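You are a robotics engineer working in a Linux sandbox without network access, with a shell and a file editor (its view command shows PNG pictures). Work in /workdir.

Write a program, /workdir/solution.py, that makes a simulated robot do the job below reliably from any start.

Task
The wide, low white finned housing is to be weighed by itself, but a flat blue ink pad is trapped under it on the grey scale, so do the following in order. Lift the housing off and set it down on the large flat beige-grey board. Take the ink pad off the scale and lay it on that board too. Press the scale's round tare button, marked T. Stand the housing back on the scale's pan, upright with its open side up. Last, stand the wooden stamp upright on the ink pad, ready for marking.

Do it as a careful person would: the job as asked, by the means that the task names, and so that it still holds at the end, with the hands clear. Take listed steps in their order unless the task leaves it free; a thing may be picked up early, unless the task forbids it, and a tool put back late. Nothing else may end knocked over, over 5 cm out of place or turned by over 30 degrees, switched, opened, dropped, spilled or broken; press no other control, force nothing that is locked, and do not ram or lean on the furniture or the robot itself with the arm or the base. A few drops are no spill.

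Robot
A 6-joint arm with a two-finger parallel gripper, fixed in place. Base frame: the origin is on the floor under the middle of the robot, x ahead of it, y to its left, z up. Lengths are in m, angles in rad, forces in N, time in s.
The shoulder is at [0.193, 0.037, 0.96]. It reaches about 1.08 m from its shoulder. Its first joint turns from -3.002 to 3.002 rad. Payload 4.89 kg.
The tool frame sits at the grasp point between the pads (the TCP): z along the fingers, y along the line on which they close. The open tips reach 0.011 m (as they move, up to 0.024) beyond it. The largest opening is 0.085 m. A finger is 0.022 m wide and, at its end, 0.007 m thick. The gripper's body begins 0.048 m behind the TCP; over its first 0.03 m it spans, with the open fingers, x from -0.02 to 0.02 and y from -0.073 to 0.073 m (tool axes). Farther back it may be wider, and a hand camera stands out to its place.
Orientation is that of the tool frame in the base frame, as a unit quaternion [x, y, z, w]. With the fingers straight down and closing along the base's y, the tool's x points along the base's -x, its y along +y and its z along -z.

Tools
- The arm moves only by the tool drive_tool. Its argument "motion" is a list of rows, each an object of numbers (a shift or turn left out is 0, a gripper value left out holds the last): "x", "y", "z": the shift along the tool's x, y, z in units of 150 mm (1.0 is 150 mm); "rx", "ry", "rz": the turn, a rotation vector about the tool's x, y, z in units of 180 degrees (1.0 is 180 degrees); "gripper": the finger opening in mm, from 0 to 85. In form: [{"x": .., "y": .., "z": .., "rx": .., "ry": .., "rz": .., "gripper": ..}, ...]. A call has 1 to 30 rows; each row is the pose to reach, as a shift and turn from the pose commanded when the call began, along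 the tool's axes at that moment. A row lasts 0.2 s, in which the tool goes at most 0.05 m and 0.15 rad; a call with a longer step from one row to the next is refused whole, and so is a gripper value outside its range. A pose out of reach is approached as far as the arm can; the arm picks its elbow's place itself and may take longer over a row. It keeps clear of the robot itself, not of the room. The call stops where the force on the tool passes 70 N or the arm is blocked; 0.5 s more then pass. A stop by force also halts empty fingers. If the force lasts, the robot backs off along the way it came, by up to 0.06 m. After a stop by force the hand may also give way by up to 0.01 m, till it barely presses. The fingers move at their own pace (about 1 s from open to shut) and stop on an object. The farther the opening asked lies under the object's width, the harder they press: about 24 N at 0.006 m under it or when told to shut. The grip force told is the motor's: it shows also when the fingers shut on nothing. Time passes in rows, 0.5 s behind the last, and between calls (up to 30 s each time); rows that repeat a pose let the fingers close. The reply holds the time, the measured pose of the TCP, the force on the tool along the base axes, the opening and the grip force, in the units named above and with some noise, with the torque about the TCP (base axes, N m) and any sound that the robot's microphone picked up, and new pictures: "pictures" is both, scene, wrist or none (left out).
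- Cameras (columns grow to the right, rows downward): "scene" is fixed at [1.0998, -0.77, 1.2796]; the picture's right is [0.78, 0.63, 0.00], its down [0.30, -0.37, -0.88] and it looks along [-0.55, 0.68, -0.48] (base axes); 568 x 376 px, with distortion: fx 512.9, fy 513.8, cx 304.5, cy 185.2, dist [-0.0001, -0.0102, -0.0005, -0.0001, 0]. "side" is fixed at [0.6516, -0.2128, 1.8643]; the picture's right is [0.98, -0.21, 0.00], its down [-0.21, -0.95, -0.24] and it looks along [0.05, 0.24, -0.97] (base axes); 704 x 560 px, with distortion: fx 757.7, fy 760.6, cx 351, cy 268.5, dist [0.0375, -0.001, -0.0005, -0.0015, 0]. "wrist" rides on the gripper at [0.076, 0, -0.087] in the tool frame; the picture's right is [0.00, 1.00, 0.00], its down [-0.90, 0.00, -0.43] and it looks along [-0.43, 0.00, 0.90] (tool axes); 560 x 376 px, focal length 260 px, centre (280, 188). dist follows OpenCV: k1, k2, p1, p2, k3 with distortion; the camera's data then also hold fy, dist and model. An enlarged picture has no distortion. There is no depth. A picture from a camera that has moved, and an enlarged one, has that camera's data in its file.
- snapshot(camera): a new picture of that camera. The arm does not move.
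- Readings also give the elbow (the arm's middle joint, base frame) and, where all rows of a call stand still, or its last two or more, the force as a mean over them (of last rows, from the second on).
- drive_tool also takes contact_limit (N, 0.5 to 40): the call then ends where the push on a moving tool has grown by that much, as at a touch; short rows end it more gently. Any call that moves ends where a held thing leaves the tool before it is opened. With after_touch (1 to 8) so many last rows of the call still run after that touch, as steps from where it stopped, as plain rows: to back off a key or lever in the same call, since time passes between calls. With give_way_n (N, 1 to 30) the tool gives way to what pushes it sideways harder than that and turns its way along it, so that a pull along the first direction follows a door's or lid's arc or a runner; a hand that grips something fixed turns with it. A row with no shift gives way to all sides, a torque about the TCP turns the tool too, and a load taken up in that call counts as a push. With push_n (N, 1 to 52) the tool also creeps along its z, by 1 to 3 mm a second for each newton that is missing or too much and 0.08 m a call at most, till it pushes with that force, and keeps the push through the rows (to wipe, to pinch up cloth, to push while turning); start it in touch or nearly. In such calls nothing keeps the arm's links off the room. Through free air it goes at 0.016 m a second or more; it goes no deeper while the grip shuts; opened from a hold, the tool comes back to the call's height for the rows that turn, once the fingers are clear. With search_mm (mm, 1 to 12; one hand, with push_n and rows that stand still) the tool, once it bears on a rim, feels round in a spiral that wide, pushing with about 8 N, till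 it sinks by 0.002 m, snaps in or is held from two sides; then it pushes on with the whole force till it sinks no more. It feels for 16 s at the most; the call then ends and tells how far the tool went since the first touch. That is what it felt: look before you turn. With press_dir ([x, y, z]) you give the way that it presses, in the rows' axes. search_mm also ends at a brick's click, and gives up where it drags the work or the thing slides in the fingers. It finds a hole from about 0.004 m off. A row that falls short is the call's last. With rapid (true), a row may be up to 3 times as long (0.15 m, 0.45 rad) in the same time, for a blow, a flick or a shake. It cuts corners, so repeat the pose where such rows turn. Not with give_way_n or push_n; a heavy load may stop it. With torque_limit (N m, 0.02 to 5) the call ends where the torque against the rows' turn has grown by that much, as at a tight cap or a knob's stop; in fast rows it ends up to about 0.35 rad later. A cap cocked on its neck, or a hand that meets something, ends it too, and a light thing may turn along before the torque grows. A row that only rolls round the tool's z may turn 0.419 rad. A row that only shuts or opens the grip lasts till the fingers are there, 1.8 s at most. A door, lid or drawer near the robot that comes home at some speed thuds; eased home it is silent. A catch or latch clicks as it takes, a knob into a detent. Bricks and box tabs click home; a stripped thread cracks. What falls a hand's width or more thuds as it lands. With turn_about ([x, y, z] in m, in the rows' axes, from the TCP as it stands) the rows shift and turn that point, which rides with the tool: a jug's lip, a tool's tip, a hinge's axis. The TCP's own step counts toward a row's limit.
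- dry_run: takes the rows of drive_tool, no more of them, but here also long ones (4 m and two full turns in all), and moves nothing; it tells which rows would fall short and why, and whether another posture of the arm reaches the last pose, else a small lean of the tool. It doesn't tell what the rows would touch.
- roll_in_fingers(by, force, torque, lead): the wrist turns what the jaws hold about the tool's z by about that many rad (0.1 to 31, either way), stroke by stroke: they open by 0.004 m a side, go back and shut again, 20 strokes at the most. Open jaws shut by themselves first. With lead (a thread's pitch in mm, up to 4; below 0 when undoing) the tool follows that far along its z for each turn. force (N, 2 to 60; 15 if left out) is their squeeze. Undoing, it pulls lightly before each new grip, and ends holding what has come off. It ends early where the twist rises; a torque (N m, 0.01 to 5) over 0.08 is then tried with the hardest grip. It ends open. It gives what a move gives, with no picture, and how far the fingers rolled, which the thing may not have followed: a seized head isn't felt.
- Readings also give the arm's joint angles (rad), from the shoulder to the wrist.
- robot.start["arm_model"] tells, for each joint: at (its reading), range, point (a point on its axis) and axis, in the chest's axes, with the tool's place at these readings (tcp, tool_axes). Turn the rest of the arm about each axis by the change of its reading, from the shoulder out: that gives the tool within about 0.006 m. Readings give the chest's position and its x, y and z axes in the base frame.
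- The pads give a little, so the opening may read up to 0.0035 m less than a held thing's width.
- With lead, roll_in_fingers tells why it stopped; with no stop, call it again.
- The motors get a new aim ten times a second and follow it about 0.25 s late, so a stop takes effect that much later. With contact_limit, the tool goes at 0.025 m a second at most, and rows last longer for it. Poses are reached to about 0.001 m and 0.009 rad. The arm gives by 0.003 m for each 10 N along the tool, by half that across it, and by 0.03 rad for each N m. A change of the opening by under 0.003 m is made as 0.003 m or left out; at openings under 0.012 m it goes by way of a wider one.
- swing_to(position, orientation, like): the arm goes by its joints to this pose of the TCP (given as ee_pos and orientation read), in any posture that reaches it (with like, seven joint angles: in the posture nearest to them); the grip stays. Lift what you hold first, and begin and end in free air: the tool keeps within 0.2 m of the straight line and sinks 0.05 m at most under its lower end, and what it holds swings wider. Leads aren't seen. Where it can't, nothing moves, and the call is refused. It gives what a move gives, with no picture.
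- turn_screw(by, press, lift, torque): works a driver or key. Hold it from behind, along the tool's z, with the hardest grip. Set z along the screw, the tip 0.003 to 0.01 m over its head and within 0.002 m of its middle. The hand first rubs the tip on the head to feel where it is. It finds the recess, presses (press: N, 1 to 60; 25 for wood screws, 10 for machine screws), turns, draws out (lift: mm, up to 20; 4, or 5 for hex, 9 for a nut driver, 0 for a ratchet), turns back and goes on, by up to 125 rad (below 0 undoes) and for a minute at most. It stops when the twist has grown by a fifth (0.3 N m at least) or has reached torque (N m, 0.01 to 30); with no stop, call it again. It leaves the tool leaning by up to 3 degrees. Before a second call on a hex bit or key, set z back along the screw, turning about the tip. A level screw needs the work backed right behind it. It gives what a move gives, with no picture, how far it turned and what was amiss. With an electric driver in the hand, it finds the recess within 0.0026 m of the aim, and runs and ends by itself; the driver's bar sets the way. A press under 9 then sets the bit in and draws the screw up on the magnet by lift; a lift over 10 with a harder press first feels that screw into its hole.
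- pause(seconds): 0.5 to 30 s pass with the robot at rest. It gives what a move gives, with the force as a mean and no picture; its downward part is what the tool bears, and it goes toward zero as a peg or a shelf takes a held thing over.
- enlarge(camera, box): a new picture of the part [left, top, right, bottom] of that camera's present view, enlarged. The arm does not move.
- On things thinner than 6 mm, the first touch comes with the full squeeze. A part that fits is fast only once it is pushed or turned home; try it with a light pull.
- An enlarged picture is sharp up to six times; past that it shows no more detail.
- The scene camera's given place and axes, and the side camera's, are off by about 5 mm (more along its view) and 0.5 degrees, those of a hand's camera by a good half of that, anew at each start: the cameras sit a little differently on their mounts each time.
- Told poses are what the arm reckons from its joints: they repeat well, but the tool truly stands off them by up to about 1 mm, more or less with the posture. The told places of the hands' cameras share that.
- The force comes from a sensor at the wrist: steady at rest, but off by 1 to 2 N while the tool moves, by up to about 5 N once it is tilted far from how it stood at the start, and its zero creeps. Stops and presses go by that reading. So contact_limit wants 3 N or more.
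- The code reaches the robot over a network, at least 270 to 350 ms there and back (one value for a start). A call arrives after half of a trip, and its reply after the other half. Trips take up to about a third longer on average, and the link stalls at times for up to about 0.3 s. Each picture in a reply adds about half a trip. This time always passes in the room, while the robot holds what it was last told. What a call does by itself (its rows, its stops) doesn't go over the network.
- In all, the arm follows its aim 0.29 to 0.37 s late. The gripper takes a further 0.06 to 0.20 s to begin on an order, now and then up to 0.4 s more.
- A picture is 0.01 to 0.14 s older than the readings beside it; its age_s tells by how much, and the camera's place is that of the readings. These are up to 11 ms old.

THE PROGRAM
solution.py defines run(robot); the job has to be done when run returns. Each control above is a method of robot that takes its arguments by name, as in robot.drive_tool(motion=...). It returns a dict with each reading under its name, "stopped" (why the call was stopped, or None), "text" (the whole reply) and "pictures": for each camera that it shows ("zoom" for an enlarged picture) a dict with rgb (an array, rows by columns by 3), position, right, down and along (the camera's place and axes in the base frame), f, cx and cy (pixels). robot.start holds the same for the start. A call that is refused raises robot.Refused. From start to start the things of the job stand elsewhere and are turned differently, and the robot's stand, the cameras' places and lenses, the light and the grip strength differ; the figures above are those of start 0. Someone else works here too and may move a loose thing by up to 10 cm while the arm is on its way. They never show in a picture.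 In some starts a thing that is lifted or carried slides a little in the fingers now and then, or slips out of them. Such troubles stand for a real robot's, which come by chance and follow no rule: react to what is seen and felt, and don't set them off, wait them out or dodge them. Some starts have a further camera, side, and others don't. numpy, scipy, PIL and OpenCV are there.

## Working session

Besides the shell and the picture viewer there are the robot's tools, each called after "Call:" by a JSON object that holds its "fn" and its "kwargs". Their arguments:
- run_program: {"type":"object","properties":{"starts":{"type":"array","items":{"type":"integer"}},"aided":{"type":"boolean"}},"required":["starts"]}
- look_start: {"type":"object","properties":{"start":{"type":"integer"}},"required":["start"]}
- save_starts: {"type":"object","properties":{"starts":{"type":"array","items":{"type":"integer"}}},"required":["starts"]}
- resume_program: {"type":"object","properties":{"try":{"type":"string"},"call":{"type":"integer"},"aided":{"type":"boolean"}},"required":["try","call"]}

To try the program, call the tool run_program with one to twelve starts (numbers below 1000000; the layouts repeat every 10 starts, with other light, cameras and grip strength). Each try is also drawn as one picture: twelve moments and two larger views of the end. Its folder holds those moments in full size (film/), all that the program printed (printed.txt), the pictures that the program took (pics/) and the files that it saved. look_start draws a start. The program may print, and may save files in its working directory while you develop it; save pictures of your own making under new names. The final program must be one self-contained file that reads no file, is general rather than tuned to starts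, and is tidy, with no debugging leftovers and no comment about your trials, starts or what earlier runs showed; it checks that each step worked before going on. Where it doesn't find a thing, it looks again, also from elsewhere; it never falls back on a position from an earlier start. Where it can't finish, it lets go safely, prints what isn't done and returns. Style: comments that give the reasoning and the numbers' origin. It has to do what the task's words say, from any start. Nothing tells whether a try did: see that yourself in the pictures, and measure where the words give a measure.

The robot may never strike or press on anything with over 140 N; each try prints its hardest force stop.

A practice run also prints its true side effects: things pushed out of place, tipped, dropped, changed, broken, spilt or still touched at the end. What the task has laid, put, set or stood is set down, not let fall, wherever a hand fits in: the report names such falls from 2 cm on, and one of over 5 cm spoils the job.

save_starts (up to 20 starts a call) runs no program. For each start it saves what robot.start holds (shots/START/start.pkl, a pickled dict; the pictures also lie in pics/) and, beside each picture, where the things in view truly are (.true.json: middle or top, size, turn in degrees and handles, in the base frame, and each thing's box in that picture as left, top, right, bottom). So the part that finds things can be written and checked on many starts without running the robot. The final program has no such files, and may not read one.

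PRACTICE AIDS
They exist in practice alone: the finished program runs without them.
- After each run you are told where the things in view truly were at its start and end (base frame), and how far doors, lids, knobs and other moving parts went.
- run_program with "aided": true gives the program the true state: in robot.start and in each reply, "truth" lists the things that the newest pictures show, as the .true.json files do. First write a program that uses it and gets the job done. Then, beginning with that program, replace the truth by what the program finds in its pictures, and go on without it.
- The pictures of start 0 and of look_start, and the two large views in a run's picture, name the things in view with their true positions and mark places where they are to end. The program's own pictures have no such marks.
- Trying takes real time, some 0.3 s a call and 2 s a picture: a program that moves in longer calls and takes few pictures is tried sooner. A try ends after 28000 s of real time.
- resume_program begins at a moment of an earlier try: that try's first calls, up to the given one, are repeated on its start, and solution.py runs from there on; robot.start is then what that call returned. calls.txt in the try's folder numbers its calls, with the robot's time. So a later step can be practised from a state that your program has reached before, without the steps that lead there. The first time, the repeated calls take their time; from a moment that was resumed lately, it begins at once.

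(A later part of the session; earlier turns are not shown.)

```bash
        self.held = None                # name of the thing in the fingers
        self.in_hand = None             # its pose in the tool frame
        self.width = 0.0                # the width of what the fingers last went for
        self.bad_takes = []             # tool poses from which taking a thing has failed

    # ------------------------------------------------------------ free space

    def ground(self, points, radius=0.0, without=None):
        """Height of the highest known thing within radius of each point, seen from above."""
        height = np.full(points.shape[:-1], self.table)
        for name, pose in self.things.items():
            if name not in (without, self.held):
                near = distance_to(name, pose, points) < radius
                height = np.where(near, np.maximum(height, top_of(name, pose)), height)
        if "scale" in self.things:
            button = transform(self.things["scale"], BUTTON)
            near = np.linalg.norm(points[..., :2] - button[:2], axis=-1) < BUTTON_RADIUS + radius
            # Counted 0.003 m higher than it is, so that nothing brushes it.
            height = np.where(near, np.maximum(height, button[2] + 0.003), height)
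        return height

    def headroom(self, tools, opening, margin, without=None):
        """For tool poses: the least height of hand and wrist over what is under them."""
        balls = hand_balls(opening)
        centres = tools[:, None, :3, 3] + np.einsum("nij,bj->nbi", tools[:, :3, :3], balls[:, :3])
        centres = np.concatenate([centres, self.arm.posture(tools)[2][:, None]], axis=1)
        radii = np.r_[balls[:, 3], self.arm.JOINT_RADIUS]
        return (centres[..., 2] - radii - self.ground(centres, radii + margin, without)).min(axis=1)

    def load_points(self, tools):
        """Where the held thing's outline and inside would be at these tool poses."""
        points = hull_points(self.held)
        middle = points.mean(axis=0)
        points = np.r_[points, (points + np.roll(points, 1, axis=0)) / 2,
                       (points + middle * (1, 1, 0) + points * (0, 0, 1)) / 2]
        return np.array([transform(tool @ self.in_hand, points) for tool in tools])

    def route(self, goal, bulge=0.0):
        """Poses to goal, bowed sideways by bulge and raised just enough to clear all things."""
        start, end = self.arm.coordinates(self.arm.pose), self.arm.coordinates(goal)
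        level = end[:2] - start[:2]
        length = np.linalg.norm(level) + abs(bulge) + 0.1 * np.linalg.norm(end[3:] - start[3:])
        share = np.linspace(0, 1, 2 + int(length / ROUTE_STEP))[:, None]
        line = start + share * (end - start)
        sideways = np.array([-level[1], level[0]]) / max(np.linalg.norm(level), 1e-6)
        line[:, :2] += bulge * np.sin(np.pi * share) * sideways
        tools = np.array([hand_pose(row[:3], *row[3:]) for row in line])
        if self.held:
            points = self.load_points(tools)
            room = np.minimum((points[..., 2] - self.ground(points, 0.012)).min(axis=1),
                              self.headroom(tools, self.arm.opening, 0.01))
            needed = line[:, 2] + CARRY_GAP - room
        else:
            needed = line[:, 2] + np.maximum(0.02 - self.headroom(tools, OPEN, 0.02), 0)
        # Ramps of 1 in 1 lead up to each rise and down from it.
        tools[:, 2, 3] = (needed - length * np.abs(share - share.T)).max(axis=1)
        return tools

    def travel(self, goal, opening):
        """Take the empty hand to goal, over everything on the way."""
        for _ in range(2):
            if self.arm.follow([*self.route(goal), goal], FREE_SPEED, opening):
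                return
            # The straight way left the arm's reach, or met something: start again from high up.
            why = self.arm.reading["stopped"]
            self.arm.follow([backed_off(self.arm.pose, STANDOFF)], FREE_SPEED / 2)
            high = self.arm.shoulder * (1, 1, 0) + (0.45, 0, self.table + 0.3)
            self.arm.follow(self.route(hand_pose(high)), FREE_SPEED)
        raise Unfinished(f"the arm was stopped on its way: {why}")

    def carry_route(self, goal):
        """The low way to goal: round tall things rather than over them, and clear of the stamp."""
        def cost(bulge):
            tools = self.route(goal, bulge)
            points = self.load_points(tools)
            value = abs(bulge) + 10 * points[..., 2].min(axis=1).max()
            value += 10 * (not self.arm.reaches(tools[1:]).all())
            # The table ends on the robot's side, so stay at least as far out as the two ends.
            value += 10 * max(0, tools[[0, -1], 0, 3].min() - 0.03 - tools[:, 0, 3].min())
            if self.held != "stamp":
                gap = distance_to("stamp", self.things["stamp"], points).min(axis=1)
                value += 4 * np.maximum(0.05 - gap, 0).mean()
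            # A thing that came down on the tare button would press it.
            button = transform(self.things["scale"], BUTTON)
            return value + 0.2 * (np.linalg.norm(points[..., :2] - button[:2], axis=-1).min() < 0.02)
        far = np.linalg.norm(goal[:2, 3] - self.arm.pose[:2, 3]) > 0.05
        return self.route(goal, min(np.linspace(-0.18, 0.18, 13), key=cost) if far else 0.0)

    # ------------------------------------------------------------ looking

    def picture(self):
        return self.eye.picture(self.arm.opening)

    def look_at(self, target, distance, yaw=None, lean=0.0):
        """Take a picture with target in its upper half, which the fingers leave free.

        The hand stands as nearly at yaw and lean as it can; None if nothing is in reach.
        """
        if yaw is None:
            yaw = self.arm.coordinates(self.arm.pose)[3]
        # In the tool frame: on a line from the camera that is 10 degrees off the fingers.
        seen_at = self.eye.mount[:3, 3] + distance * np.array([-0.17, 0, 0.98])
        choices = sorted(((turn, more) for turn in turns(16) for more in np.radians(range(-45, 46, 15))),
                         key=lambda choice: 0.3 * abs(choice[0]) + max(choice[1], -0.6 * choice[1]))
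        tools = np.array([hand_pose(target, yaw + turn, lean + more) @ frame(-seen_at)
                          for turn, more in choices])
        good = self.arm.reaches(tools) & (self.headroom(tools, OPEN, 0.02) > 0.03)
        if not good.any():
            return None
        self.travel(tools[good][0], OPEN)
        return self.picture()

    def find(self, name, view):
        """Pose of a thing at rest in a picture, or None."""
        last = self.things.get(name)
        # Only what is higher than the thing can hide it; of the stamp, higher than its block.
        top = self.table + (0.02 if name == "stamp" else SIZE[name][2])
        if last is not None and name != "stamp":
            top = top_of(name, last)
        others = {other: pose for other, pose in self.things.items()
                  if other != name and top_of(other, pose) > top + 0.003}
        if name == "stamp":
            pose = find_stamp(view, {other: pose for other, pose in others.items()
                                     if other in ("housing", self.held)},
                              lambda place: self.ground(place, without=name))
        else:
            pose = find_flat(name, view, view.unhidden(others), last, self.table)
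        # Within what one picture can tell, a thing is level and stands on what is under it.
        if pose is not None and tilt_of(pose) < np.radians(3.5):
            middle = middle_of(name, pose)
            pose = upright(middle - (0, 0, SIZE[name][2] / 2), yaw_of(pose))
            floor = self.ground(middle, without=name)
            if abs(pose[2, 3] - floor) < 0.004:
                pose[2, 3] = floor
        return pose

    def spot(self, name, view):
        """Find a thing in a picture and note where it is. False if it is not seen."""
        pose = self.find(name, view)
        if pose is not None:
            self.things[name] = pose
        return pose is not None

    def notice_moved(self, view, but):
        """Note where the other loose things are now, if the picture shows them moved."""
        moved = False
        for name in ("housing", "pad", "stamp"):
            pose = self.find(name, view) if name != but else None
            if pose is not None and np.linalg.norm(
                    (middle_of(name, pose) - middle_of(name, self.things[name]))[:2]) > 0.006:
                self.things[name], moved = pose, True
        return moved

    def survey(self, names):
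        """Look the table over from high up, part by part, until the named things are found."""
        missing = list(names)
        for x, y, distance, yaw in ((0.70, 0.0, 0.58, 0), (0.92, -0.15, 0.50, 0),
                                    (0.65, -0.25, 0.45, 1.5), (0.65, 0.22, 0.50, -1.5),
                                    (0.92, 0.18, 0.45, 0), (0.90, -0.35, 0.40, -1.0),
                                    (0.55, 0.0, 0.45, 0), (0.78, -0.08, 0.40, 2.5)):
            view = self.look_at(np.array([x, y, self.table]), distance, yaw)
            if view:
                missing = [name for name in missing if not self.spot(name, view)]
            if not missing:
                return
        raise Unfinished("could not find the " + " and the ".join(missing))

    def locate(self, name):
        """Measure a thing from near: where it was, from other sides, then anywhere on the table."""
        distance = {"board": 0.45, "scale": 0.30, "housing": 0.28}.get(name, 0.25)
        yaw = self.arm.coordinates(self.arm.pose)[3]
        for turn, farther in ((0, 1.0), (1.6, 1.3), (-1.6, 1.3), (3.1, 1.6)):
            view = self.look_at(middle_of(name, self.things[name]), distance * farther, yaw + turn)
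            if view and self.spot(name, view):
                return
        self.survey([name])

    # ------------------------------------------------------------ choosing the grip and the place

    def usable(self, tools, name, width):
        """Which tool poses are in reach, with their way in, and leave the hand clear of all else."""
        good = -tools[:, 2, 2] > np.cos(MOST_LEAN)
        for back, opening in ((0, width), (0, approach_opening(width)),
                              (STANDOFF, approach_opening(width))):
            poses = backed_off(tools, back)
            good &= self.arm.reaches(poses) & (self.headroom(poses, opening, 0.004, name) > 0)
        return good

    def effort(self, tool, name, width, yaw):
        """A cost for leaning, for turning away from yaw, and for coming near other things."""
        coordinates = self.arm.coordinates(tool)
        lean = np.hypot(*coordinates[4:])
        crowded = self.headroom(tool[None], approach_opening(width), 0.03, name)[0] < 0
        return lean + 2 * lean ** 2 + 0.15 * abs(coordinates[3] - yaw) + crowded

    def best_release(self, name, goals, grip, width, yaw):
        """(cost, tool pose) of the easiest of the goals for a thing so held; None for none."""
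        tools = np.array([goal for goal, _ in goals]).reshape(-1, 4, 4) @ grip
        best = (np.inf, None)
        for index in np.flatnonzero(self.usable(tools, name, width)):
            if goals[index][1] < best[0]:
                cost = goals[index][1] + self.effort(tools[index], name, width, yaw)
                best = min(best, (cost, tools[index]), key=lambda option: option[0])
        return best

    def plan(self, name, goals):
        """The easiest grip that also allows one of the goals, or None."""
        options = []
        for grip in grips(name):
            take = self.things[name] @ grip.pose
            # Jaws that close on a steep slope would drive the thing into the table.
            if -take[2, 2] > np.cos(MOST_LEAN) and abs(take[2, 1]) < 0.4:
                failures = sum(np.less(difference(take, bad), (0.02, 0.5)).all() for bad in self.bad_takes)
                options.append((grip.cost + 4 * abs(take[2, 1]) + 3 * failures, grip, take))
        yaw = self.arm.coordinates(self.arm.pose)[3]
        best, best_cost = None, np.inf
        for cost, grip, take in sorted(options, key=lambda option: option[0] - option[2][2, 2]):
            if cost + np.arccos(min(-take[2, 2], 1)) >= best_cost or not self.usable(
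                    take[None], name, grip.width)[0]:
                continue
            cost += self.effort(take, name, grip.width, yaw)
            if cost < best_cost:
                cost += self.best_release(name, goals, grip.pose, grip.width,
                                          self.arm.coordinates(take)[3])[0]
            if cost < best_cost:
                best, best_cost = grip, cost
        return best

    def free_places(self, name, radius):
        """Points on the board, well inside its edges, with nothing else within radius."""
        places = transform(self.things["board"], [(x, y, SIZE["board"][2])
                                                  for x in np.linspace(-0.085, 0.085, 5)
                                                  for y in (-0.04, 0, 0.04)])
        return places[self.ground(places, radius, without=name) < places[:, 2] + 0.002]

    def goals(self, name, support):
        """Poses, each with a cost, in which the thing would stand on its support."""
        base = self.things[support]
        if support != "board":
            place = transform(base, SEAT[support])
            # The stamp fits the felt best lengthwise.
            return [(upright(place, yaw_of(base) + yaw), 2 * abs(np.sin(yaw)) * (name == "stamp"))
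                    for yaw in turns(24)]
        # The pad gets the end of the board that is nearer to scale and stamp, the housing the other.
        ends = sorted(transform(base, [(-0.085, 0, 0), (0.085, 0, 0)]), key=lambda end: sum(
            np.linalg.norm(end - self.things[other][:3, 3]) for other in ("scale", "stamp")))
        wish = ends[0 if name == "pad" else 1]
        radius = np.linalg.norm(hull_points(name)[:, :2], axis=1).max()
        return [(upright(place, yaw_of(base) + yaw), 10 * np.linalg.norm(place - wish))
                for place in self.free_places(name, radius + 0.015) for yaw in turns(12)]

    def handier_goals(self, resting):
        """Poses on the board for a lying stamp, from which it can be turned upright next."""
        lying = frame(-middle_of("stamp", resting)) @ resting
        rise = -transform(lying, hull_points("stamp"))[:, 2].min()
        upright_grips = np.array([grip.pose for grip in grips("stamp")
                                  if -grip.pose[2, 2] > np.cos(MOST_LEAN - 0.03)])
        goals = []
        for place in self.free_places("stamp", 0.07):
            for yaw in turns(8):
                goal = upright(place + (0, 0, rise), yaw) @ lying
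                takes = goal @ upright_grips
                takes = takes[(np.abs(takes[:, 2, 1]) < 0.15) & (-takes[:, 2, 2] > np.cos(MOST_LEAN))]
                if len(takes):
                    goals.append((goal, 3 * (1 - self.usable(takes, "stamp", 0.027).mean())))
        return goals

    def stands_on(self, name, support):
        """Whether the last looks show the thing level, and well within its support."""
        pose, base = self.things[name], self.things[support]
        offset = pose[:3, 3] - transform(base, SEAT[support])
        if tilt_of(pose) > np.radians(8) or abs(offset[2]) > 0.007:
            return False
        if support == "board":
            return distance_to(support, base, transform(pose, hull_points(name))).max() < -0.01
        # The pan is 0.14 m wide; the felt leaves the stamp 0.015 m on each side.
        return np.hypot(*offset[:2]) < (0.015 if support == "scale" else 0.012)

    # ------------------------------------------------------------ handling

    def holding(self):
        """Whether the opening fits the thing; the pads give by up to 0.0035 m."""
        return -0.007 < self.arm.opening - self.width < 0.006

    def let_go(self):
        """Open the fingers and draw them out along their length."""
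        self.arm.grip(approach_opening(self.width))
        self.held = None
        self.arm.follow([backed_off(self.arm.pose, STANDOFF)], FREE_SPEED / 2)

    def set_down(self):
        """Lower the held thing until it bears on something, and let go. True if it did."""
        lowest = self.load_points([self.arm.pose])[..., 2].min()
        # 6 N is twice the heaviest thing's weight, and well over the sensor's error.
        touched = self.arm.feel(frame((0, 0, self.table - 0.005 - lowest)) @ self.arm.pose, 6)
        self.things[self.held] = self.arm.pose @ self.in_hand
        kept = self.holding()
        self.let_go()
        return touched and kept

    def pick(self, name, goals):
        """Take hold of the thing in a way that suits one of the goals. False if that failed."""
        looked_from = None
        for _ in range(ATTEMPTS):
            grip = self.plan(name, goals)
            if grip is None:
                return False
            take = self.things[name] @ grip.pose
            if looked_from is not None and np.less(difference(looked_from, take), (0.015, 0.3)).all():
                break
            self.travel(backed_off(take, STANDOFF), approach_opening(grip.width))
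            # Someone may have moved things meanwhile, so only a look from right here counts.
            view = self.picture()
            self.notice_moved(view, but=name)
            looked_from = take if self.spot(name, view) else None
            if looked_from is None:
                self.bad_takes.append(take)
                self.locate(name)
        else:
            return False
        self.width = grip.width
        self.arm.follow([backed_off(take, STANDOFF - 0.01)], FREE_SPEED / 2, approach_opening(grip.width))
        self.arm.feel(take, 5)
        if difference(self.arm.pose, take)[0] < 0.004:
            tool = self.arm.pose
            self.arm.grip(0)
            if self.holding():
                self.held, self.in_hand = name, np.linalg.inv(tool) @ self.things[name]
                return True
        self.bad_takes.append(take)
        self.let_go()
        return False

    def carry(self, goals):
        """Bring the held thing over one of goals(), looking at it and around after each leg.

        False if it is no longer in the fingers as it should be, or cannot get there so held.
        """
        name = self.held
        route, planned = [frame((0, 0, CARRY_GAP)) @ self.arm.pose], False
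        for _ in range(40):
            arrived = self.arm.follow(route[:LEG], CARRY_SPEED)
            route = route[LEG:]
            self.things[name] = self.arm.pose @ self.in_hand
            if not self.holding():
                return False
            view = self.picture()
            in_hand = find_held(name, view, self.in_hand)
            if in_hand is None:
                return False
            # The picture tells its place in the fingers to 0.0015 m and 1.5 degrees.
            middle = frame((0, 0, SIZE[name][2] / 2))
            slid = np.greater(difference(in_hand @ middle, self.in_hand @ middle), (0.003, 0.045)).any()
            if slid:
                self.in_hand = in_hand
                self.things[name] = self.arm.pose @ in_hand
            if self.notice_moved(view, but=name) or slid or not (arrived and planned):
                _, release = self.best_release(name, goals(), np.linalg.inv(self.in_hand), self.width,
                                               self.arm.coordinates(self.arm.pose)[3])
                if release is None:
                    return False
                route, planned = self.carry_route(release), True
            elif len(route) == 0:
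                return True
        return False

    def put(self, goals):
        """Carry the held thing to one of goals() and set it down. False if it ended elsewhere."""
        arrived = self.carry(goals)
        # The opening reads true only once the fingers have had time to shut on nothing.
        if not arrived:
            self.arm.grip(0)
        if self.holding():
            return self.set_down() and arrived
        self.let_go()
        return False

    def transfer(self, name, support):
        """Stand a thing on its support, and see that it does."""
        self.bad_takes = []
        self.locate(support)
        self.locate(name)
        for _ in range(2 * ATTEMPTS):
            goals = partial(self.goals, name, support)
            if self.plan(name, goals()) is None and name == "stamp":
                goals = partial(self.handier_goals, self.things[name])
            set_down = self.pick(name, goals()) and self.put(goals)
            self.locate(name)
            self.locate(support)
            if set_down and self.stands_on(name, support):
                return
        raise Unfinished(f"the {name} could not be stood on the {support}")

    def tare(self):
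        """Press the button with the shut fingertips, harder each time, until it clicks."""
        for force in (9, 20, 40):
            self.locate("scale")
            tip = transform(self.things["scale"], BUTTON) + (0, 0, tip_reach(0))
            tools = np.array([hand_pose(tip, yaw) for yaw in turns(8)])
            tools = tools[self.arm.reaches(tools) & self.arm.reaches(backed_off(tools, STANDOFF))]
            if len(tools) == 0:
                raise Unfinished("the tare button is out of reach")
            yaw = self.arm.coordinates(self.arm.pose)[3]
            touch = min(tools, key=lambda tool: self.effort(backed_off(tool, 0.01), "scale", 0, yaw))
            self.travel(backed_off(touch, 0.04), 0)
            self.arm.grip(0)
            clicks = self.arm.clicks
            # The button goes 0.002 m, the arm gives 0.0003 m a newton, and 0.003 m is to spare.
            self.arm.feel(backed_off(touch, -0.005 - 0.0003 * force), force)
            self.arm.follow([backed_off(touch, STANDOFF)], FREE_SPEED / 2)
            if self.arm.clicks > clicks:
                return
        raise Unfinished("the tare button did not click")

    # ------------------------------------------------------------ first and last

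    def prepare(self):
        """Find the things, and measure the camera's mount and the table's height on the scale."""
        for _ in range(3):
            self.survey(["housing", "scale"])
            # Turning the hand tells the mount's error sideways, leaning it the error in height.
            views = [self.look_at(middle_of("scale", self.things["scale"]), distance, yaw, lean)
                     for yaw, lean, distance in ((1.4, -0.45, 0.30), (-2.6, -0.4, 0.38),
                                                 (-1.9, 0.2, 0.32), (-0.3, 0, 0.32))]
            views = [view for view in views if view]
            scale = self.eye.calibrate(views, self.things["scale"], self.things["housing"]) if views else None
            if scale is not None:
                break
        else:
            raise Unfinished("the views of the scale do not agree")
        self.things["scale"], self.table = upright(scale[:3, 3], yaw_of(scale)), scale[2, 3]
        self.survey(["housing", "board", "stamp"])
        # The pad cannot be seen yet; the task tells that it is under the housing.
        self.things["pad"] = upright(np.r_[self.things["housing"][:2, 3], self.table + SIZE["scale"][2]],
                                     yaw_of(scale))

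    def review(self):
        """Look at the result with the hand clear, and mend what has been disturbed."""
        for _ in range(3):
            for name in ("housing", "scale", "board", "stamp", "pad"):
                self.locate(name)
            wrong = [pair for pair in (("pad", "board"), ("housing", "scale"), ("stamp", "pad"))
                     if not self.stands_on(*pair)]
            if not wrong:
                return
            if wrong[0][0] == "pad":
                self.transfer("stamp", "board")
            self.transfer(*wrong[0])
        raise Unfinished("things do not stay where they are put")

    def give_up(self):
        """Leave nothing in the fingers, and the hand clear."""
        if self.held:
            self.set_down()
        self.arm.follow([backed_off(self.arm.pose, STANDOFF)], FREE_SPEED / 2)


def run(robot):
    job = Job(robot)
    steps = [("find the things", job.prepare),
             ("set the housing on the board", partial(job.transfer, "housing", "board")),
             ("lay the ink pad on the board", partial(job.transfer, "pad", "board")),
             ("press the tare button", job.tare),
             ("stand the housing on the scale", partial(job.transfer, "housing", "scale")),
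             ("stand the stamp on the ink pad", partial(job.transfer, "stamp", "pad")),
             ("check the result", job.review)]
    for index, (_, step) in enumerate(steps):
        try:
            step()
        except (Unfinished, robot.Refused) as why:
            print(f"Not done ({why}):", "; ".join(text for text, _ in steps[index:]))
            with suppress(robot.Refused):
                job.give_up()
            return
    print("Done: the housing is on the tared scale, and the stamp stands on the pad on the board.")
E
python3 - <<'E'
s=open('/workdir/dev/p1_geom.py').read()
s=s.replace('from collections import namedtuple\n','from collections import namedtuple\nfrom contextlib import suppress\nfrom functools import partial\n')
s=s.replace('''PAN = (0.018, 0.0, 0.018)            # middle of the pan, in the scale's frame
''','''# Where a thing belongs on each support, in that one's frame: on the scale, the middle of the pan.
SEAT = {"scale": (0.018, 0, 0.018), "board": (0, 0, 0.006), "pad": (0, 0, 0.012)}
''').replace('''KNOB_HEIGHT =''','''BUTTON_RADIUS = 0.009
KNOB_HEIGHT =''')
open('/workdir/dev/p1_geom.py','w').write(s)
s=open('/workdir/dev/p2_eye.py').read()
s=s.replace('round_edge(0.009, BUTTON','round_edge(BUTTON_RADIUS, BUTTON')
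open('/workdir/dev/p2_eye.py','w').write(s)
s=open('/workdir/dev/p3_arm.py').read()
s=s.replace('''    MOST_STRETCH =''','''    JOINT_RADIUS = 0.065    # covers the housings of the wrist's joints
    MOST_STRETCH =''')
open('/workdir/dev/p3_arm.py','w').write(s)
s=open('/workdir/dev/data.py').read()
s=s.replace('m.PAN',"m.SEAT['scale']")
open('/workdir/dev/data.py','w').write(s)
E
cat > dev/p5_trace.py <<'E'

import io, builtins, pickle, sys, time
NAMES={'housing':'wide downlight housing','pad':'ink pad','stamp':'rubber stamp','board':'grey work board','scale':'kitchen scale pan'}
BUF=io.StringIO(); LOG=[]; TRUE={}; JOB=[]
def print(*a,**k):
    builtins.print(*a,file=BUF,**k)
    if str(a[0]).startswith(('Not done','Done','!')): builtins.print(*a)
def callers(n=4,skip=2):
    f=sys._getframe(skip); names=[]
    while f and f.f_code.co_name!='run': names.append(f.f_code.co_name); f=f.f_back
    return '<'.join([x for x in names if x not in('follow','transfer','wrapped','picture','<listcomp>','spot')][:n])
def note(r):
    T={o['name']:o for o in r.get('truth',[])}
    for n,k in NAMES.items():
        o=T.get(k)
        if o is None: continue
        if n=='scale': TRUE[n]=(np.array(o['top'])-SEAT['scale']+(0,0,0.009),0,0); continue
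        new=(np.array(o['centre']),o['yaw'],o['tilt']); old=TRUE.get(n)
        if old is not None and JOB and JOB[0].held!=n and (np.abs(new[0]-old[0]).max()>0.0025 or abs(new[1]-old[1])>3 or abs(new[2]-old[2])>2): print('      TRUE',n,new)
        TRUE[n]=new
_drive=Arm.drive
def drive(self,rows,**o):
    ok=_drive(self,rows,**o); r=self.reading
    c=self.coordinates(self.pose)
    print('%6.1f'%r['time'],callers(3)[:28].ljust(28),np.round(c,3).tolist(),'Fz',r['ft_force'][2],'op',r['opening'],r.get('heard',''),(r['stopped'] or '')[:70])
    if r['stopped'] and 'contact_limit' not in o or r.get('heard') not in (None,'','click',[]): print('!',r['time'],callers(2),r.get('heard',''),(r['stopped'] or '')[:70])
    return ok
Arm.drive=drive
def picture(self,opening):
    r=self.robot.snapshot(camera='wrist'); note(r); j=JOB[0]
    LOG.append(dict(picture=r['pictures']['wrist'],truth=r.get('truth'),opening=opening,mount=self.mount,mount_error=self.mount_error,gains=self.gains,things=dict(j.things),table=j.table,held=j.held,in_hand=j.in_hand,tag=callers(3),time=j.arm.reading['time']))
    print('       picture',len(LOG)-1,LOG[-1]['tag'])
    return View(r['pictures']['wrist'],self,opening)
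Eye.picture=picture
def tell(name,pose):
    if pose is None: return 'not seen'
    s='%s yaw %.0f tilt %.1f'%(np.round(middle_of(name,pose),3).tolist(),np.degrees(yaw_of(pose)),np.degrees(tilt_of(pose)))
    if name in TRUE and LOG[-1]['truth']:
        e=1000*(middle_of(name,pose)-TRUE[name][0]); s+=' err %s true tilt %d'%(np.round(e,1).tolist(),TRUE[name][2])+(' BIG' if np.abs(e).max()>6 else '')
    return s
_find=Job.find
def find(self,name,view):
    p=_find(self,name,view); c=callers(1)
    if c!='notice_moved' or (p is not None and np.linalg.norm((middle_of(name,p)-middle_of(name,self.things[name]))[:2])>0.006):
        print('         ',c,name,tell(name,p))
        if c=='notice_moved' and not (name=='pad' and self.held=='housing'): print('! noticed',name,len(LOG)-1)
    if p is None and c in('locate','pick'): print('! not seen',c,name,len(LOG)-1)
    return p
Job.find=find
_held=find_held
def find_held(name,view,in_hand):
    p=_held(name,view,in_hand); mid=frame((0,0,SIZE[name][2]/2))
    d=None if p is None else difference(p@mid,in_hand@mid)
    print('          held',name,tell(name,None if p is None else view.tool@p),'' if p is None else 'change %.1f mm %.1f deg'%(d[0]*1000,np.degrees(d[1])))
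    if p is None or d[0]>0.007 or d[1]>0.1: print('! held',name,len(LOG)-1,d and np.round(d,3))
    return p
_init=Job.__init__
def init(self,robot): _init(self,robot); JOB[:]=[self]
Job.__init__=init
_run=run
def run(robot):
    note(robot.start); t=time.process_time()
    try: _run(robot)
    finally:
        print('! time',JOB[0].arm.reading['time'],'pictures',len(LOG),'cpu %.0f'%(time.process_time()-t),'table %.4f'%JOB[0].table)
        pickle.dump(LOG,open('log.pkl','wb')); open('trace.txt','w').write(BUF.getvalue())
E
cat dev/p1_geom.py dev/p2_eye.py dev/p3_arm.py dev/p4_job.py dev/p5_trace.py > solution.py && python3 -c "import solution" && df -h /workdir | tail -1
```

```text
/dev/vda        252G  2.0G   80G   3% /
```

Call:
{"fn": "run_program", "kwargs": {"starts": [20,21], "aided": true}}

```text
start 20: the program ran to its end; ended at 321 s after 181 calls; force stops 0; side effects: none; picture: runs/006_start20/film.png
truly, at the start (base frame, m): wide downlight housing middle [0.748, -0.11, 0.807], turned -90.0 degrees; grey work board middle [0.649, 0.207, 0.763], turned 6.0 degrees; ink pad middle [0.748, -0.11, 0.784], turned -90.0 degrees; kitchen scale tare button middle [0.644, -0.165, 0.779], slid to -0.0 (shut 0.0, open 0.002); kitchen scale pan top [0.748, -0.11, 0.778], turned -90.0 degrees; rubber stamp middle [0.986, -0.245, 0.797], turned -32.0 degrees
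truly, at the end (base frame, m): wide downlight housing middle [0.748, -0.112, 0.795], turned -86.0 degrees; grey work board middle [0.649, 0.207, 0.763], turned 6.0 degrees; ink pad middle [0.736, 0.219, 0.772], turned -113.0 degrees; kitchen scale tare button middle [0.644, -0.165, 0.779], slid to -0.0 (shut 0.0, open 0.002); kitchen scale pan top [0.748, -0.11, 0.778], turned -90.0 degrees; rubber stamp middle [0.736, 0.219, 0.815], turned -113.0 degrees; kitchen scale middle [0.73, -0.11, 0.769], turned -90.0 degrees
truly, parts that move: kitchen scale tare button slides from 0 (shut) to 2 (open) mm: -0 at the start, -0 to 1.1 on the way, -0 at the end
! 108.6 carry<put  stopped in row 6: the held thing left the tool; the commanded pose is 
! held stamp 55 None
Done: the housing is on the tared scale, and the stamp stands on the pad on the board.
! time 320.1 pictures 69 cpu 46 table 0.7587

start 21: the program ran to its end; ended at 214 s after 125 calls; force stops 0; side effects: none; picture: runs/006_start21/film.png
truly, at the start (base frame, m): wide downlight housing middle [0.698, -0.11, 0.807], turned -90.0 degrees; grey work board middle [0.693, 0.166, 0.763], turned -176.0 degrees; kitchen scale tare button middle [0.594, -0.165, 0.779], slid to -0.0 (shut 0.0, open 0.002); kitchen scale pan top [0.698, -0.11, 0.778], turned -90.0 degrees; rubber stamp middle [1.053, -0.084, 0.797], turned 73.0 degrees; kitchen scale middle [0.68, -0.11, 0.769], turned -90.0 degrees
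truly, at the end (base frame, m): wide downlight housing middle [0.698, -0.11, 0.795], turned -87.0 degrees; grey work board middle [0.693, 0.166, 0.763], turned -176.0 degrees; ink pad middle [0.776, 0.17, 0.772], turned -116.0 degrees; kitchen scale tare button middle [0.594, -0.165, 0.779], slid to -0.0 (shut 0.0, open 0.002); kitchen scale pan top [0.698, -0.11, 0.778], turned -90.0 degrees; rubber stamp middle [0.946, 0.014, 0.797], turned 69.0 degrees; side bench crate middle [1.185, 0.46, 0.86], turned -93.0 degrees
truly, parts that move: kitchen scale tare button slides from 0 (shut) to 2 (open) mm: -0 at the start, -0 to 1.1 on the way, -0 at the end
! noticed pad 43
! not seen locate pad 45
Not done (row 1 steps farther than a row can; nothing moved): stand the stamp on the ink pad; check the result
! time 213.8 pictures 46 cpu 20 table 0.7590
```

```bash
cd /workdir && ls runs | tail -3; tail -32 runs/006_start21/trace.txt | cut -c1-200; echo; sed -n '1,400p' runs/006_start20/trace.txt | cut -c1-170 | sed -n '1,175p'
```

```text
005_start9
006_start20
006_start21
       picture 40 pick
          pick stamp [1.054, -0.085, 0.796] yaw 72 tilt 0.0 err [1.1, -1.2, -1.0] true tilt 0
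 179.9 pick                         [1.034, -0.085, 0.867, -0.043, 0.386, 0.004] Fz -0.6 op 0.0552  
 183.5 feel<pick                    [1.054, -0.085, 0.82, -0.041, 0.399, -0.004] Fz -0.1 op 0.0552  
 185.7 grip<pick                    [1.054, -0.085, 0.82, -0.045, 0.399, -0.003] Fz -0.3 op 0.0256  
 187.1 carry<put                    [1.054, -0.085, 0.84, -0.045, 0.399, -0.003] Fz -1.0 op 0.0256  
       picture 41 carry<put
          held stamp [1.055, -0.086, 0.815] yaw 72 tilt 0.6 err [1.8, -0.6, -2.4] true tilt 0 change 1.5 mm 0.4 deg
 190.7 carry<put                    [1.004, -0.038, 0.841, -0.067, 0.397, -0.007] Fz -1.3 op 0.0256  
       picture 42 carry<put
          held stamp [1.004, -0.039, 0.815] yaw 71 tilt 0.5 err [1.4, -1.7, -2.6] true tilt 0 change 1.5 mm 0.5 deg
 194.2 carry<put                    [0.946, 0.014, 0.84, -0.102, 0.397, 0.0] Fz -0.9 op 0.0256  
       picture 43 carry<put
          held stamp [0.947, 0.013, 0.815] yaw 69 tilt 0.0 err [1.0, -0.9, -2.3] true tilt 0 change 1.3 mm 0.4 deg
          notice_moved pad [1.134, 0.243, 0.784] yaw -2 tilt 17.4 err [357.9, 72.9, 12.4] true tilt 0 BIG
! noticed pad 43
 197.1 grip<put                     [0.946, 0.014, 0.84, -0.102, 0.397, 0.0] Fz -0.9 op 0.0256  
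 199.7 feel<set_down<put            [0.946, 0.014, 0.82, -0.104, 0.397, -0.001] Fz 0.9 op 0.0256  stopped in row 7: the force on the tool changed by as much as was aske
 201.5 grip<let_go<set_down         [0.946, 0.014, 0.82, -0.104, 0.397, -0.001] Fz -0.5 op 0.0548  
 203.3 let_go<set_down<put          [0.924, 0.016, 0.875, -0.104, 0.397, -0.001] Fz -0.8 op 0.0548  
 204.9 travel<look_at<locate        [0.938, 0.015, 0.958, -0.105, 0.265, 0.004] Fz -0.9 op 0.0853  
      TRUE stamp (array([0.946, 0.014, 0.797]), 69.0, 0)
       picture 44 look_at<locate
          locate stamp [0.946, 0.013, 0.796] yaw 68 tilt 0.0 err [-0.2, -0.9, -1.0] true tilt 0
 208.2 travel<look_at<locate        [1.046, 0.253, 0.919, -0.108, 0.783, 0.003] Fz -1.1 op 0.0853  
       picture 45 look_at<locate
          locate pad not seen
! not seen locate pad 45
 211.7 travel<look_at<locate        [1.033, 0.252, 0.932, 0.664, 0.469, -0.008] Fz 0.3 op 0.0853  
Not done (row 1 steps farther than a row can; nothing moved): stand the stamp on the ink pad; check the result
 213.8 give_up                      [1.011, 0.236, 0.986, 0.666, 0.468, -0.006] Fz 0.0 op 0.0848  
! time 213.8 pictures 46 cpu 20 table 0.7590

   2.9 travel<look_at<survey        [0.677, -0.001, 1.241, 0.002, -0.002, 0.002] Fz -0.7 op 0.0851  
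       picture 0 look_at<survey<prepare
          survey housing [0.75, -0.112, 0.806] yaw -0 tilt 0.0 err [2.0, -2.0, -1.2] true tilt 0
          survey scale [0.731, -0.111, 0.772] yaw 0 tilt 0.0 err [1.5, -0.5, 3.1] true tilt 0
   8.2 travel<look_at<prepare       [0.752, -0.0, 0.948, 1.396, -0.457, -0.001] Fz -0.9 op 0.0851  
       picture 1 look_at<prepare
  13.8 travel<look_at<prepare       [0.678, -0.102, 0.996, -0.95, -0.427, 0.002] Fz 0.9 op 0.0851  
  17.6 travel<look_at<prepare       [0.627, -0.172, 1.031, -2.603, -0.4, 0.002] Fz -1.7 op 0.0851  
       picture 2 look_at<prepare
  20.6 travel<look_at<prepare       [0.738, -0.087, 0.999, -1.902, 0.199, -0.004] Fz 0.0 op 0.0851  
       picture 3 look_at<prepare
  24.9 travel<look_at<prepare       [0.751, -0.118, 0.998, -0.299, 0.004, -0.001] Fz 0.1 op 0.0851  
       picture 4 look_at<prepare
  28.2 travel<look_at<survey        [0.677, -0.001, 1.241, 0.004, 0.006, 0.002] Fz -0.2 op 0.0851  
       picture 5 look_at<survey<prepare
          survey housing [0.748, -0.109, 0.807] yaw -0 tilt 0.0 err [-0.1, 0.8, 0.0] true tilt 0
          survey board [0.65, 0.208, 0.762] yaw 7 tilt 0.0 err [0.8, 1.0, -1.3] true tilt 0
          survey stamp not seen
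  31.9 travel<look_at<survey        [0.806, -0.152, 1.145, -0.004, 0.251, 0.005] Fz -1.2 op 0.0851  
       picture 6 look_at<survey<prepare
          survey stamp [0.987, -0.244, 0.796] yaw -31 tilt 0.0 err [0.7, 0.9, -1.3] true tilt 0
  35.9 travel<look_at<locate        [0.649, 0.208, 1.113, -0.006, 0.008, -0.002] Fz -0.1 op 0.0851  
       picture 7 look_at<locate
          locate board [0.651, 0.208, 0.762] yaw 7 tilt 0.0 err [1.6, 1.3, -1.3] true tilt 0
  39.5 travel<look_at<locate        [0.776, -0.111, 0.995, -0.006, 0.0, -0.002] Fz 0.3 op 0.0851  
       picture 8 look_at<locate
          locate housing [0.748, -0.109, 0.806] yaw -0 tilt 0.0 err [0.2, 1.2, -1.3] true tilt 0
  42.2 travel<pick                  [0.748, -0.181, 0.882, 0.004, -0.004, -0.004] Fz -0.4 op 0.0464  
       picture 9 pick
          pick housing [0.748, -0.108, 0.806] yaw -0 tilt 0.0 err [0.2, 1.6, -1.3] true tilt 0
  44.8 pick                         [0.748, -0.181, 0.873, -0.006, -0.004, 0.004] Fz 0.4 op 0.0464  
  48.3 feel<pick                    [0.748, -0.181, 0.822, 0.004, 0.006, -0.004] Fz 0.3 op 0.0464  
  50.4 grip<pick                    [0.748, -0.181, 0.821, 0.006, 0.004, -0.008] Fz 0.6 op 0.0185  
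  51.7 carry<put                    [0.748, -0.181, 0.842, 0.006, 0.004, -0.006] Fz -3.0 op 0.0185  
       picture 10 carry<put
          held housing [0.749, -0.109, 0.828] yaw 0 tilt 2.3 err [1.1, 1.5, -1.8] true tilt 2 change 2.8 mm 2.5 deg
  54.5 carry<put                    [0.715, -0.121, 0.842, 0.024, 0.006, 0.002] Fz -2.6 op 0.0185  
       picture 11 carry<put
          held housing [0.714, -0.05, 0.829] yaw 1 tilt 2.0 err [1.2, 1.4, -0.8] true tilt 3 change 3.7 mm 1.8 deg
  57.2 carry<put                    [0.681, -0.062, 0.84, 0.048, 0.006, -0.01] Fz -3.3 op 0.0185  
       picture 12 carry<put
          held housing [0.679, 0.01, 0.826] yaw 3 tilt 2.0 err [0.6, 1.7, -1.6] true tilt 2 change 0.8 mm 0.9 deg
  60.0 carry<put                    [0.644, 0.003, 0.821, 0.074, -0.005, -0.014] Fz -2.8 op 0.0185  
       picture 13 carry<put
          held housing [0.64, 0.074, 0.807] yaw 4 tilt 2.0 err [0.6, 1.1, -1.7] true tilt 2 change 0.8 mm 1.2 deg
  63.0 carry<put                    [0.607, 0.069, 0.817, 0.102, -0.011, -0.017] Fz -3.3 op 0.0185  
       picture 14 carry<put
          held housing [0.6, 0.14, 0.803] yaw 6 tilt 1.6 err [0.4, 1.7, -1.2] true tilt 2 change 0.8 mm 1.3 deg
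  65.9 carry<put                    [0.574, 0.128, 0.816, 0.122, -0.008, -0.032] Fz -2.8 op 0.0185  
       picture 15 carry<put
          held housing [0.566, 0.199, 0.801] yaw 7 tilt 1.2 err [0.7, 1.0, -1.3] true tilt 1 change 0.8 mm 1.3 deg
  68.9 feel<set_down<put            [0.574, 0.128, 0.798, 0.122, -0.008, -0.032] Fz -2.0 op 0.0185  stopped in row 7: the force on the tool changed by as much as was aske
  70.6 grip<let_go<set_down         [0.574, 0.128, 0.798, 0.122, -0.008, -0.032] Fz 0.3 op 0.046  
  72.4 let_go<set_down<put          [0.575, 0.13, 0.858, 0.122, -0.008, -0.032] Fz -0.6 op 0.046  
  74.2 travel<look_at<locate        [0.594, 0.202, 0.97, 0.122, -0.004, -0.008] Fz -0.4 op 0.0851  
      TRUE housing (array([0.566, 0.197, 0.783]), -83.0, 0)
       picture 16 look_at<locate
          locate housing [0.566, 0.198, 0.782] yaw 7 tilt 0.0 err [-0.2, 0.8, -1.3] true tilt 0
  76.7 travel<look_at<locate        [0.65, 0.207, 1.115, 0.122, -0.002, 0.002] Fz -0.8 op 0.0851  
       picture 17 look_at<locate
          locate board [0.651, 0.208, 0.762] yaw 7 tilt 0.0 err [1.7, 1.5, -1.3] true tilt 0
  78.5 travel<look_at<locate        [0.65, 0.208, 1.116, 0.122, 0.0, 0.002] Fz -0.3 op 0.0851  
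       picture 18 look_at<locate
          locate board [0.651, 0.208, 0.762] yaw 7 tilt 0.0 err [1.6, 1.4, -1.3] true tilt 0
  83.0 travel<look_at<locate        [0.782, -0.105, 0.94, 0.122, 0.0, 0.004] Fz 0.0 op 0.0851  
       picture 19 look_at<locate
          locate pad [0.748, -0.109, 0.783] yaw 90 tilt 0.0 err [0.2, 1.2, -1.3] true tilt 0
  88.5 travel<pick                  [0.748, -0.11, 0.855, 1.576, -0.001, -0.004] Fz 0.2 op 0.0851  
       picture 20 pick
          pick pad [0.748, -0.109, 0.783] yaw 90 tilt 0.0 err [0.1, 0.5, -1.3] true tilt 0
  90.5 pick                         [0.748, -0.109, 0.846, 1.576, -0.004, -0.004] Fz 0.1 op 0.0851  
  94.0 feel<pick                    [0.748, -0.109, 0.795, 1.568, 0.004, 0.007] Fz 0.1 op 0.0851  
  95.8 grip<pick                    [0.747, -0.109, 0.795, 1.571, 0.004, 0.007] Fz 0.1 op 0.07  
  97.2 carry<put                    [0.748, -0.109, 0.814, 1.568, 0.004, 0.007] Fz -1.0 op 0.07  
       picture 21 carry<put
          held pad [0.747, -0.11, 0.803] yaw 90 tilt 0.0 err [0.2, 0.3, -0.8] true tilt 0 change 1.8 mm 0.2 deg
  99.9 carry<put                    [0.745, -0.046, 0.815, 1.496, -0.0, 0.006] Fz -0.8 op 0.07  
       picture 22 carry<put
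          held pad [0.745, -0.047, 0.803] yaw 86 tilt 0.0 err [-0.5, 0.3, -1.1] true tilt 0 change 1.8 mm 0.3 deg
 102.8 carry<put                    [0.743, 0.024, 0.816, 1.402, 0.005, 0.006] Fz -0.6 op 0.07  
       picture 23 carry<put
          held pad [0.742, 0.023, 0.804] yaw 81 tilt 0.4 err [-0.8, 0.5, -0.3] true tilt 0 change 1.8 mm 0.3 deg
 105.8 carry<put                    [0.739, 0.093, 0.802, 1.317, 0.01, 0.01] Fz -0.6 op 0.07  
       picture 24 carry<put
          held pad [0.739, 0.093, 0.791] yaw 76 tilt 0.6 err [-0.1, 0.8, -0.1] true tilt 1 change 1.8 mm 0.3 deg
 108.6 carry<put                    [0.737, 0.163, 0.803, 1.228, -0.004, 0.005] Fz 0.2 op 0.0581  stopped in row 6: the held thing left the tool; the commanded pose is 
! 108.6 carry<put  stopped in row 6: the held thing left the tool; the commanded pose is 
 110.0 grip<put                     [0.737, 0.163, 0.803, 1.228, -0.005, 0.006] Fz 0.3 op 0.0  
 112.6 grip<let_go<put              [0.737, 0.163, 0.803, 1.228, -0.005, 0.006] Fz 0.2 op 0.0851  
 114.3 let_go<put                   [0.737, 0.163, 0.863, 1.227, -0.004, 0.005] Fz -0.6 op 0.0851  
 116.0 travel<look_at<locate        [0.749, 0.194, 0.949, 1.228, -0.003, 0.002] Fz 0.0 op 0.0851  
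      TRUE pad (array([0.738, 0.138, 0.772]), -108.0, 0)
       picture 25 look_at<locate
          locate pad [0.737, 0.14, 0.779] yaw 72 tilt 12.4 err [-0.7, 1.8, 6.7] true tilt 0 BIG
 118.7 travel<look_at<locate        [0.65, 0.207, 1.115, 1.228, -0.001, -0.002] Fz -0.1 op 0.0851  
       picture 26 look_at<locate
          locate board [0.651, 0.209, 0.762] yaw 7 tilt 0.0 err [1.6, 2.0, -1.3] true tilt 0
 121.8 travel<pick                  [0.754, 0.14, 0.85, 1.245, -0.058, 0.207] Fz 1.1 op 0.0851  
       picture 27 pick
          pick pad [0.738, 0.139, 0.771] yaw 72 tilt 0.0 err [-0.2, 0.6, -1.3] true tilt 0
 123.7 pick                         [0.738, 0.139, 0.834, 1.27, -0.0, 0.003] Fz -0.3 op 0.0851  
 127.3 feel<pick                    [0.738, 0.139, 0.783, 1.263, -0.0, 0.003] Fz 0.0 op 0.0851  
 129.7 grip<pick                    [0.738, 0.138, 0.783, 1.264, -0.0, 0.003] Fz 0.1 op 0.07  
 131.1 carry<put                    [0.738, 0.138, 0.803, 1.263, -0.0, 0.003] Fz -1.2 op 0.07  
       picture 28 carry<put
          held pad [0.738, 0.139, 0.79] yaw 73 tilt 0.0 err [-0.3, 0.8, -0.5] true tilt 0 change 1.3 mm 0.3 deg
 134.0 carry<put                    [0.736, 0.2, 0.803, 1.195, -0.001, -0.004] Fz -0.7 op 0.07  
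       picture 29 carry<put
          held pad [0.736, 0.2, 0.791] yaw 69 tilt 0.4 err [-0.5, 1.1, -0.7] true tilt 0 change 1.4 mm 0.3 deg
 136.2 carry<put                    [0.735, 0.219, 0.803, 1.168, -0.006, 0.006] Fz -0.8 op 0.07  
       picture 30 carry<put
          held pad [0.735, 0.22, 0.791] yaw 67 tilt 0.0 err [-1.0, 0.5, -0.3] true tilt 0 change 1.4 mm 0.3 deg
 139.5 feel<set_down<put            [0.736, 0.219, 0.783, 1.167, -0.002, 0.001] Fz 1.9 op 0.07  stopped in row 8: the force on the tool changed by as much as was aske
 141.1 grip<let_go<set_down         [0.735, 0.219, 0.783, 1.167, -0.002, 0.001] Fz 0.0 op 0.0847  
 142.8 let_go<set_down<put          [0.735, 0.219, 0.843, 1.167, -0.002, 0.001] Fz -0.8 op 0.0847  
 144.4 travel<look_at<locate        [0.749, 0.249, 0.929, 1.167, -0.003, 0.002] Fz -0.3 op 0.0851  
      TRUE pad (array([0.736, 0.219, 0.772]), -113.0, 0)
       picture 31 look_at<locate
          locate pad [0.736, 0.22, 0.771] yaw 67 tilt 0.0 err [0.0, 1.2, -1.3] true tilt 0
 147.1 travel<look_at<locate        [0.651, 0.207, 1.115, 1.165, 0.003, -0.002] Fz -0.6 op 0.0847  
       picture 32 look_at<locate
          locate board [0.651, 0.209, 0.762] yaw 7 tilt 0.0 err [1.8, 1.9, -1.3] true tilt 0
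 150.4 travel<look_at<locate        [0.74, -0.086, 0.973, 1.167, 0.004, 0.002] Fz -0.3 op 0.0847  
       picture 33 look_at<locate<tare
          locate scale [0.73, -0.109, 0.768] yaw 0 tilt 0.0 err [-0.2, 1.3, -1.3] true tilt 0
 152.9 travel<tare                  [0.644, -0.164, 0.844, 0.786, 0.001, 0.002] Fz 0.0 op 0.0  
 154.3 grip<tare                    [0.644, -0.164, 0.843, 0.786, -0.004, 0.002] Fz 0.1 op 0.0  
 158.0 feel<tare                    [0.644, -0.163, 0.803, 0.786, -0.001, 0.003] Fz 2.4 op 0.0 click stopped in row 13: the force on the tool changed by as much as was as
 159.8 tare                         [0.644, -0.164, 0.862, 0.777, 0.004, -0.006] Fz -0.6 op 0.0  
 161.7 travel<look_at<locate        [0.748, -0.091, 0.974, 0.778, -0.002, 0.005] Fz -0.4 op 0.0851  
       picture 34 look_at<locate
          locate scale [0.73, -0.109, 0.768] yaw 0 tilt 0.0 err [0.0, 0.8, -1.3] true tilt 0
 165.0 travel<look_at<locate        [0.586, 0.216, 0.968, 0.777, -0.003, -0.001] Fz 0.2 op 0.0851  
       picture 35 look_at<locate
          locate housing [0.566, 0.198, 0.782] yaw 7 tilt 0.0 err [-0.4, 0.9, -1.3] true tilt 0
 167.5 travel<pick                  [0.623, 0.153, 0.858, 0.907, 0.001, -0.003] Fz -0.2 op 0.0464  
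       picture 36 pick
          pick housing [0.566, 0.198, 0.782] yaw 7 tilt 0.0 err [-0.4, 1.0, -1.3] true tilt 0
 169.8 pick                         [0.623, 0.153, 0.849, 0.907, 0.002, -0.005] Fz 0.1 op 0.0464  
 173.4 feel<pick                    [0.623, 0.154, 0.798, 0.907, -0.005, 0.003] Fz -0.2 op 0.0464  
 175.6 grip<pick                    [0.623, 0.153, 0.798, 0.9, 0.002, -0.001] Fz 0.2 op 0.0176  
 177.1 carry<put                    [0.623, 0.153, 0.818, 0.902, -0.0, 0.004] Fz -3.0 op 0.0176  
       picture 37 carry<put
          held housing [0.566, 0.196, 0.805] yaw 7 tilt 3.2 err [0.4, 1.3, -2.0] true tilt 3 change 3.0 mm 3.0 deg
 179.9 carry<put                    [0.656, 0.093, 0.819, 0.883, 0.001, -0.007] Fz -3.1 op 0.0176  
       picture 38 carry<put
          held housing [0.601, 0.138, 0.805] yaw 5 tilt 2.5 err [0.0, 2.0, -2.1] true tilt 2 change 0.0 mm 0.1 deg
 182.8 carry<put                    [0.694, 0.027, 0.823, 0.851, -0.001, -0.017] Fz -3.2 op 0.0167  
       picture 39 carry<put
          held housing [0.639, 0.072, 0.807] yaw 4 tilt 2.1 err [0.4, 1.9, -1.1] true tilt 2 change 1.6 mm 0.9 deg
 185.7 carry<put                    [0.732, -0.039, 0.831, 0.836, -0.001, -0.026] Fz -3.7 op 0.0167  
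       picture 40 carry<put
          held housing [0.678, 0.007, 0.815] yaw 3 tilt 1.7 err [0.2, 1.8, -1.5] true tilt 1 change 1.6 mm 0.9 deg
 188.6 carry<put                    [0.769, -0.106, 0.831, 0.815, -0.002, -0.036] Fz -3.5 op 0.0167  
       picture 41 carry<put
          held housing [0.717, -0.059, 0.814] yaw 1 tilt 1.1 err [-0.3, 1.0, -1.8] true tilt 1 change 1.5 mm 0.9 deg
 191.3 carry<put                    [0.799, -0.158, 0.831, 0.784, 0.006, -0.054] Fz -2.9 op 0.0167  
       picture 42 carry<put
          held housing [0.748, -0.11, 0.813] yaw -0 tilt 0.2 err [0.5, 1.8, -1.1] true tilt 1 change 1.5 mm 0.9 deg
 194.8 feel<set_down<put            [0.799, -0.159, 0.811, 0.784, 0.007, -0.051] Fz -2.2 op 0.0167  stopped in row 8: the force on the tool changed by as much as was aske
 196.8 grip<let_go<set_down         [0.799, -0.158, 0.811, 0.784, 0.005, -0.052] Fz -0.5 op 0.046  
 198.6 let_go<set_down<put          [0.796, -0.156, 0.87, 0.784, 0.005, -0.052] Fz -0.7 op 0.046  
 200.4 travel<look_at<locate        [0.768, -0.09, 0.981, 0.786, -0.002, -0.004] Fz -0.2 op 0.0847  
      TRUE housing (array([ 0.748, -0.112,  0.795]), -86.0, 0)
       picture 43 look_at<locate
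          locate housing [0.748, -0.111, 0.794] yaw -0 tilt 0.0 err [-0.3, 1.3, -1.3] true tilt 0
 202.1 travel<look_at<locate        [0.749, -0.092, 0.975, 0.786, -0.001, -0.002] Fz -0.7 op 0.0847  
       picture 44 look_at<locate
          locate scale [0.73, -0.109, 0.767] yaw 0 tilt 0.0 err [-0.1, 0.9, -2.1] true tilt 0
 205.6 travel<look_at<locate        [0.76, 0.244, 0.93, 0.786, -0.0, 0.004] Fz -0.1 op 0.0847  
       picture 45 look_at<locate
          locate pad [0.736, 0.22, 0.771] yaw 67 tilt 0.0 err [-0.1, 0.8, -1.3] true tilt 0
 209.7 travel<look_at<locate        [0.959, -0.177, 0.94, 1.961, -0.259, 0.001] Fz -1.3 op 0.0847  
       picture 46 look_at<locate
          locate stamp [0.986, -0.244, 0.796] yaw -31 tilt 0.0 err [-0.2, 1.2, -1.3] true tilt 0
```

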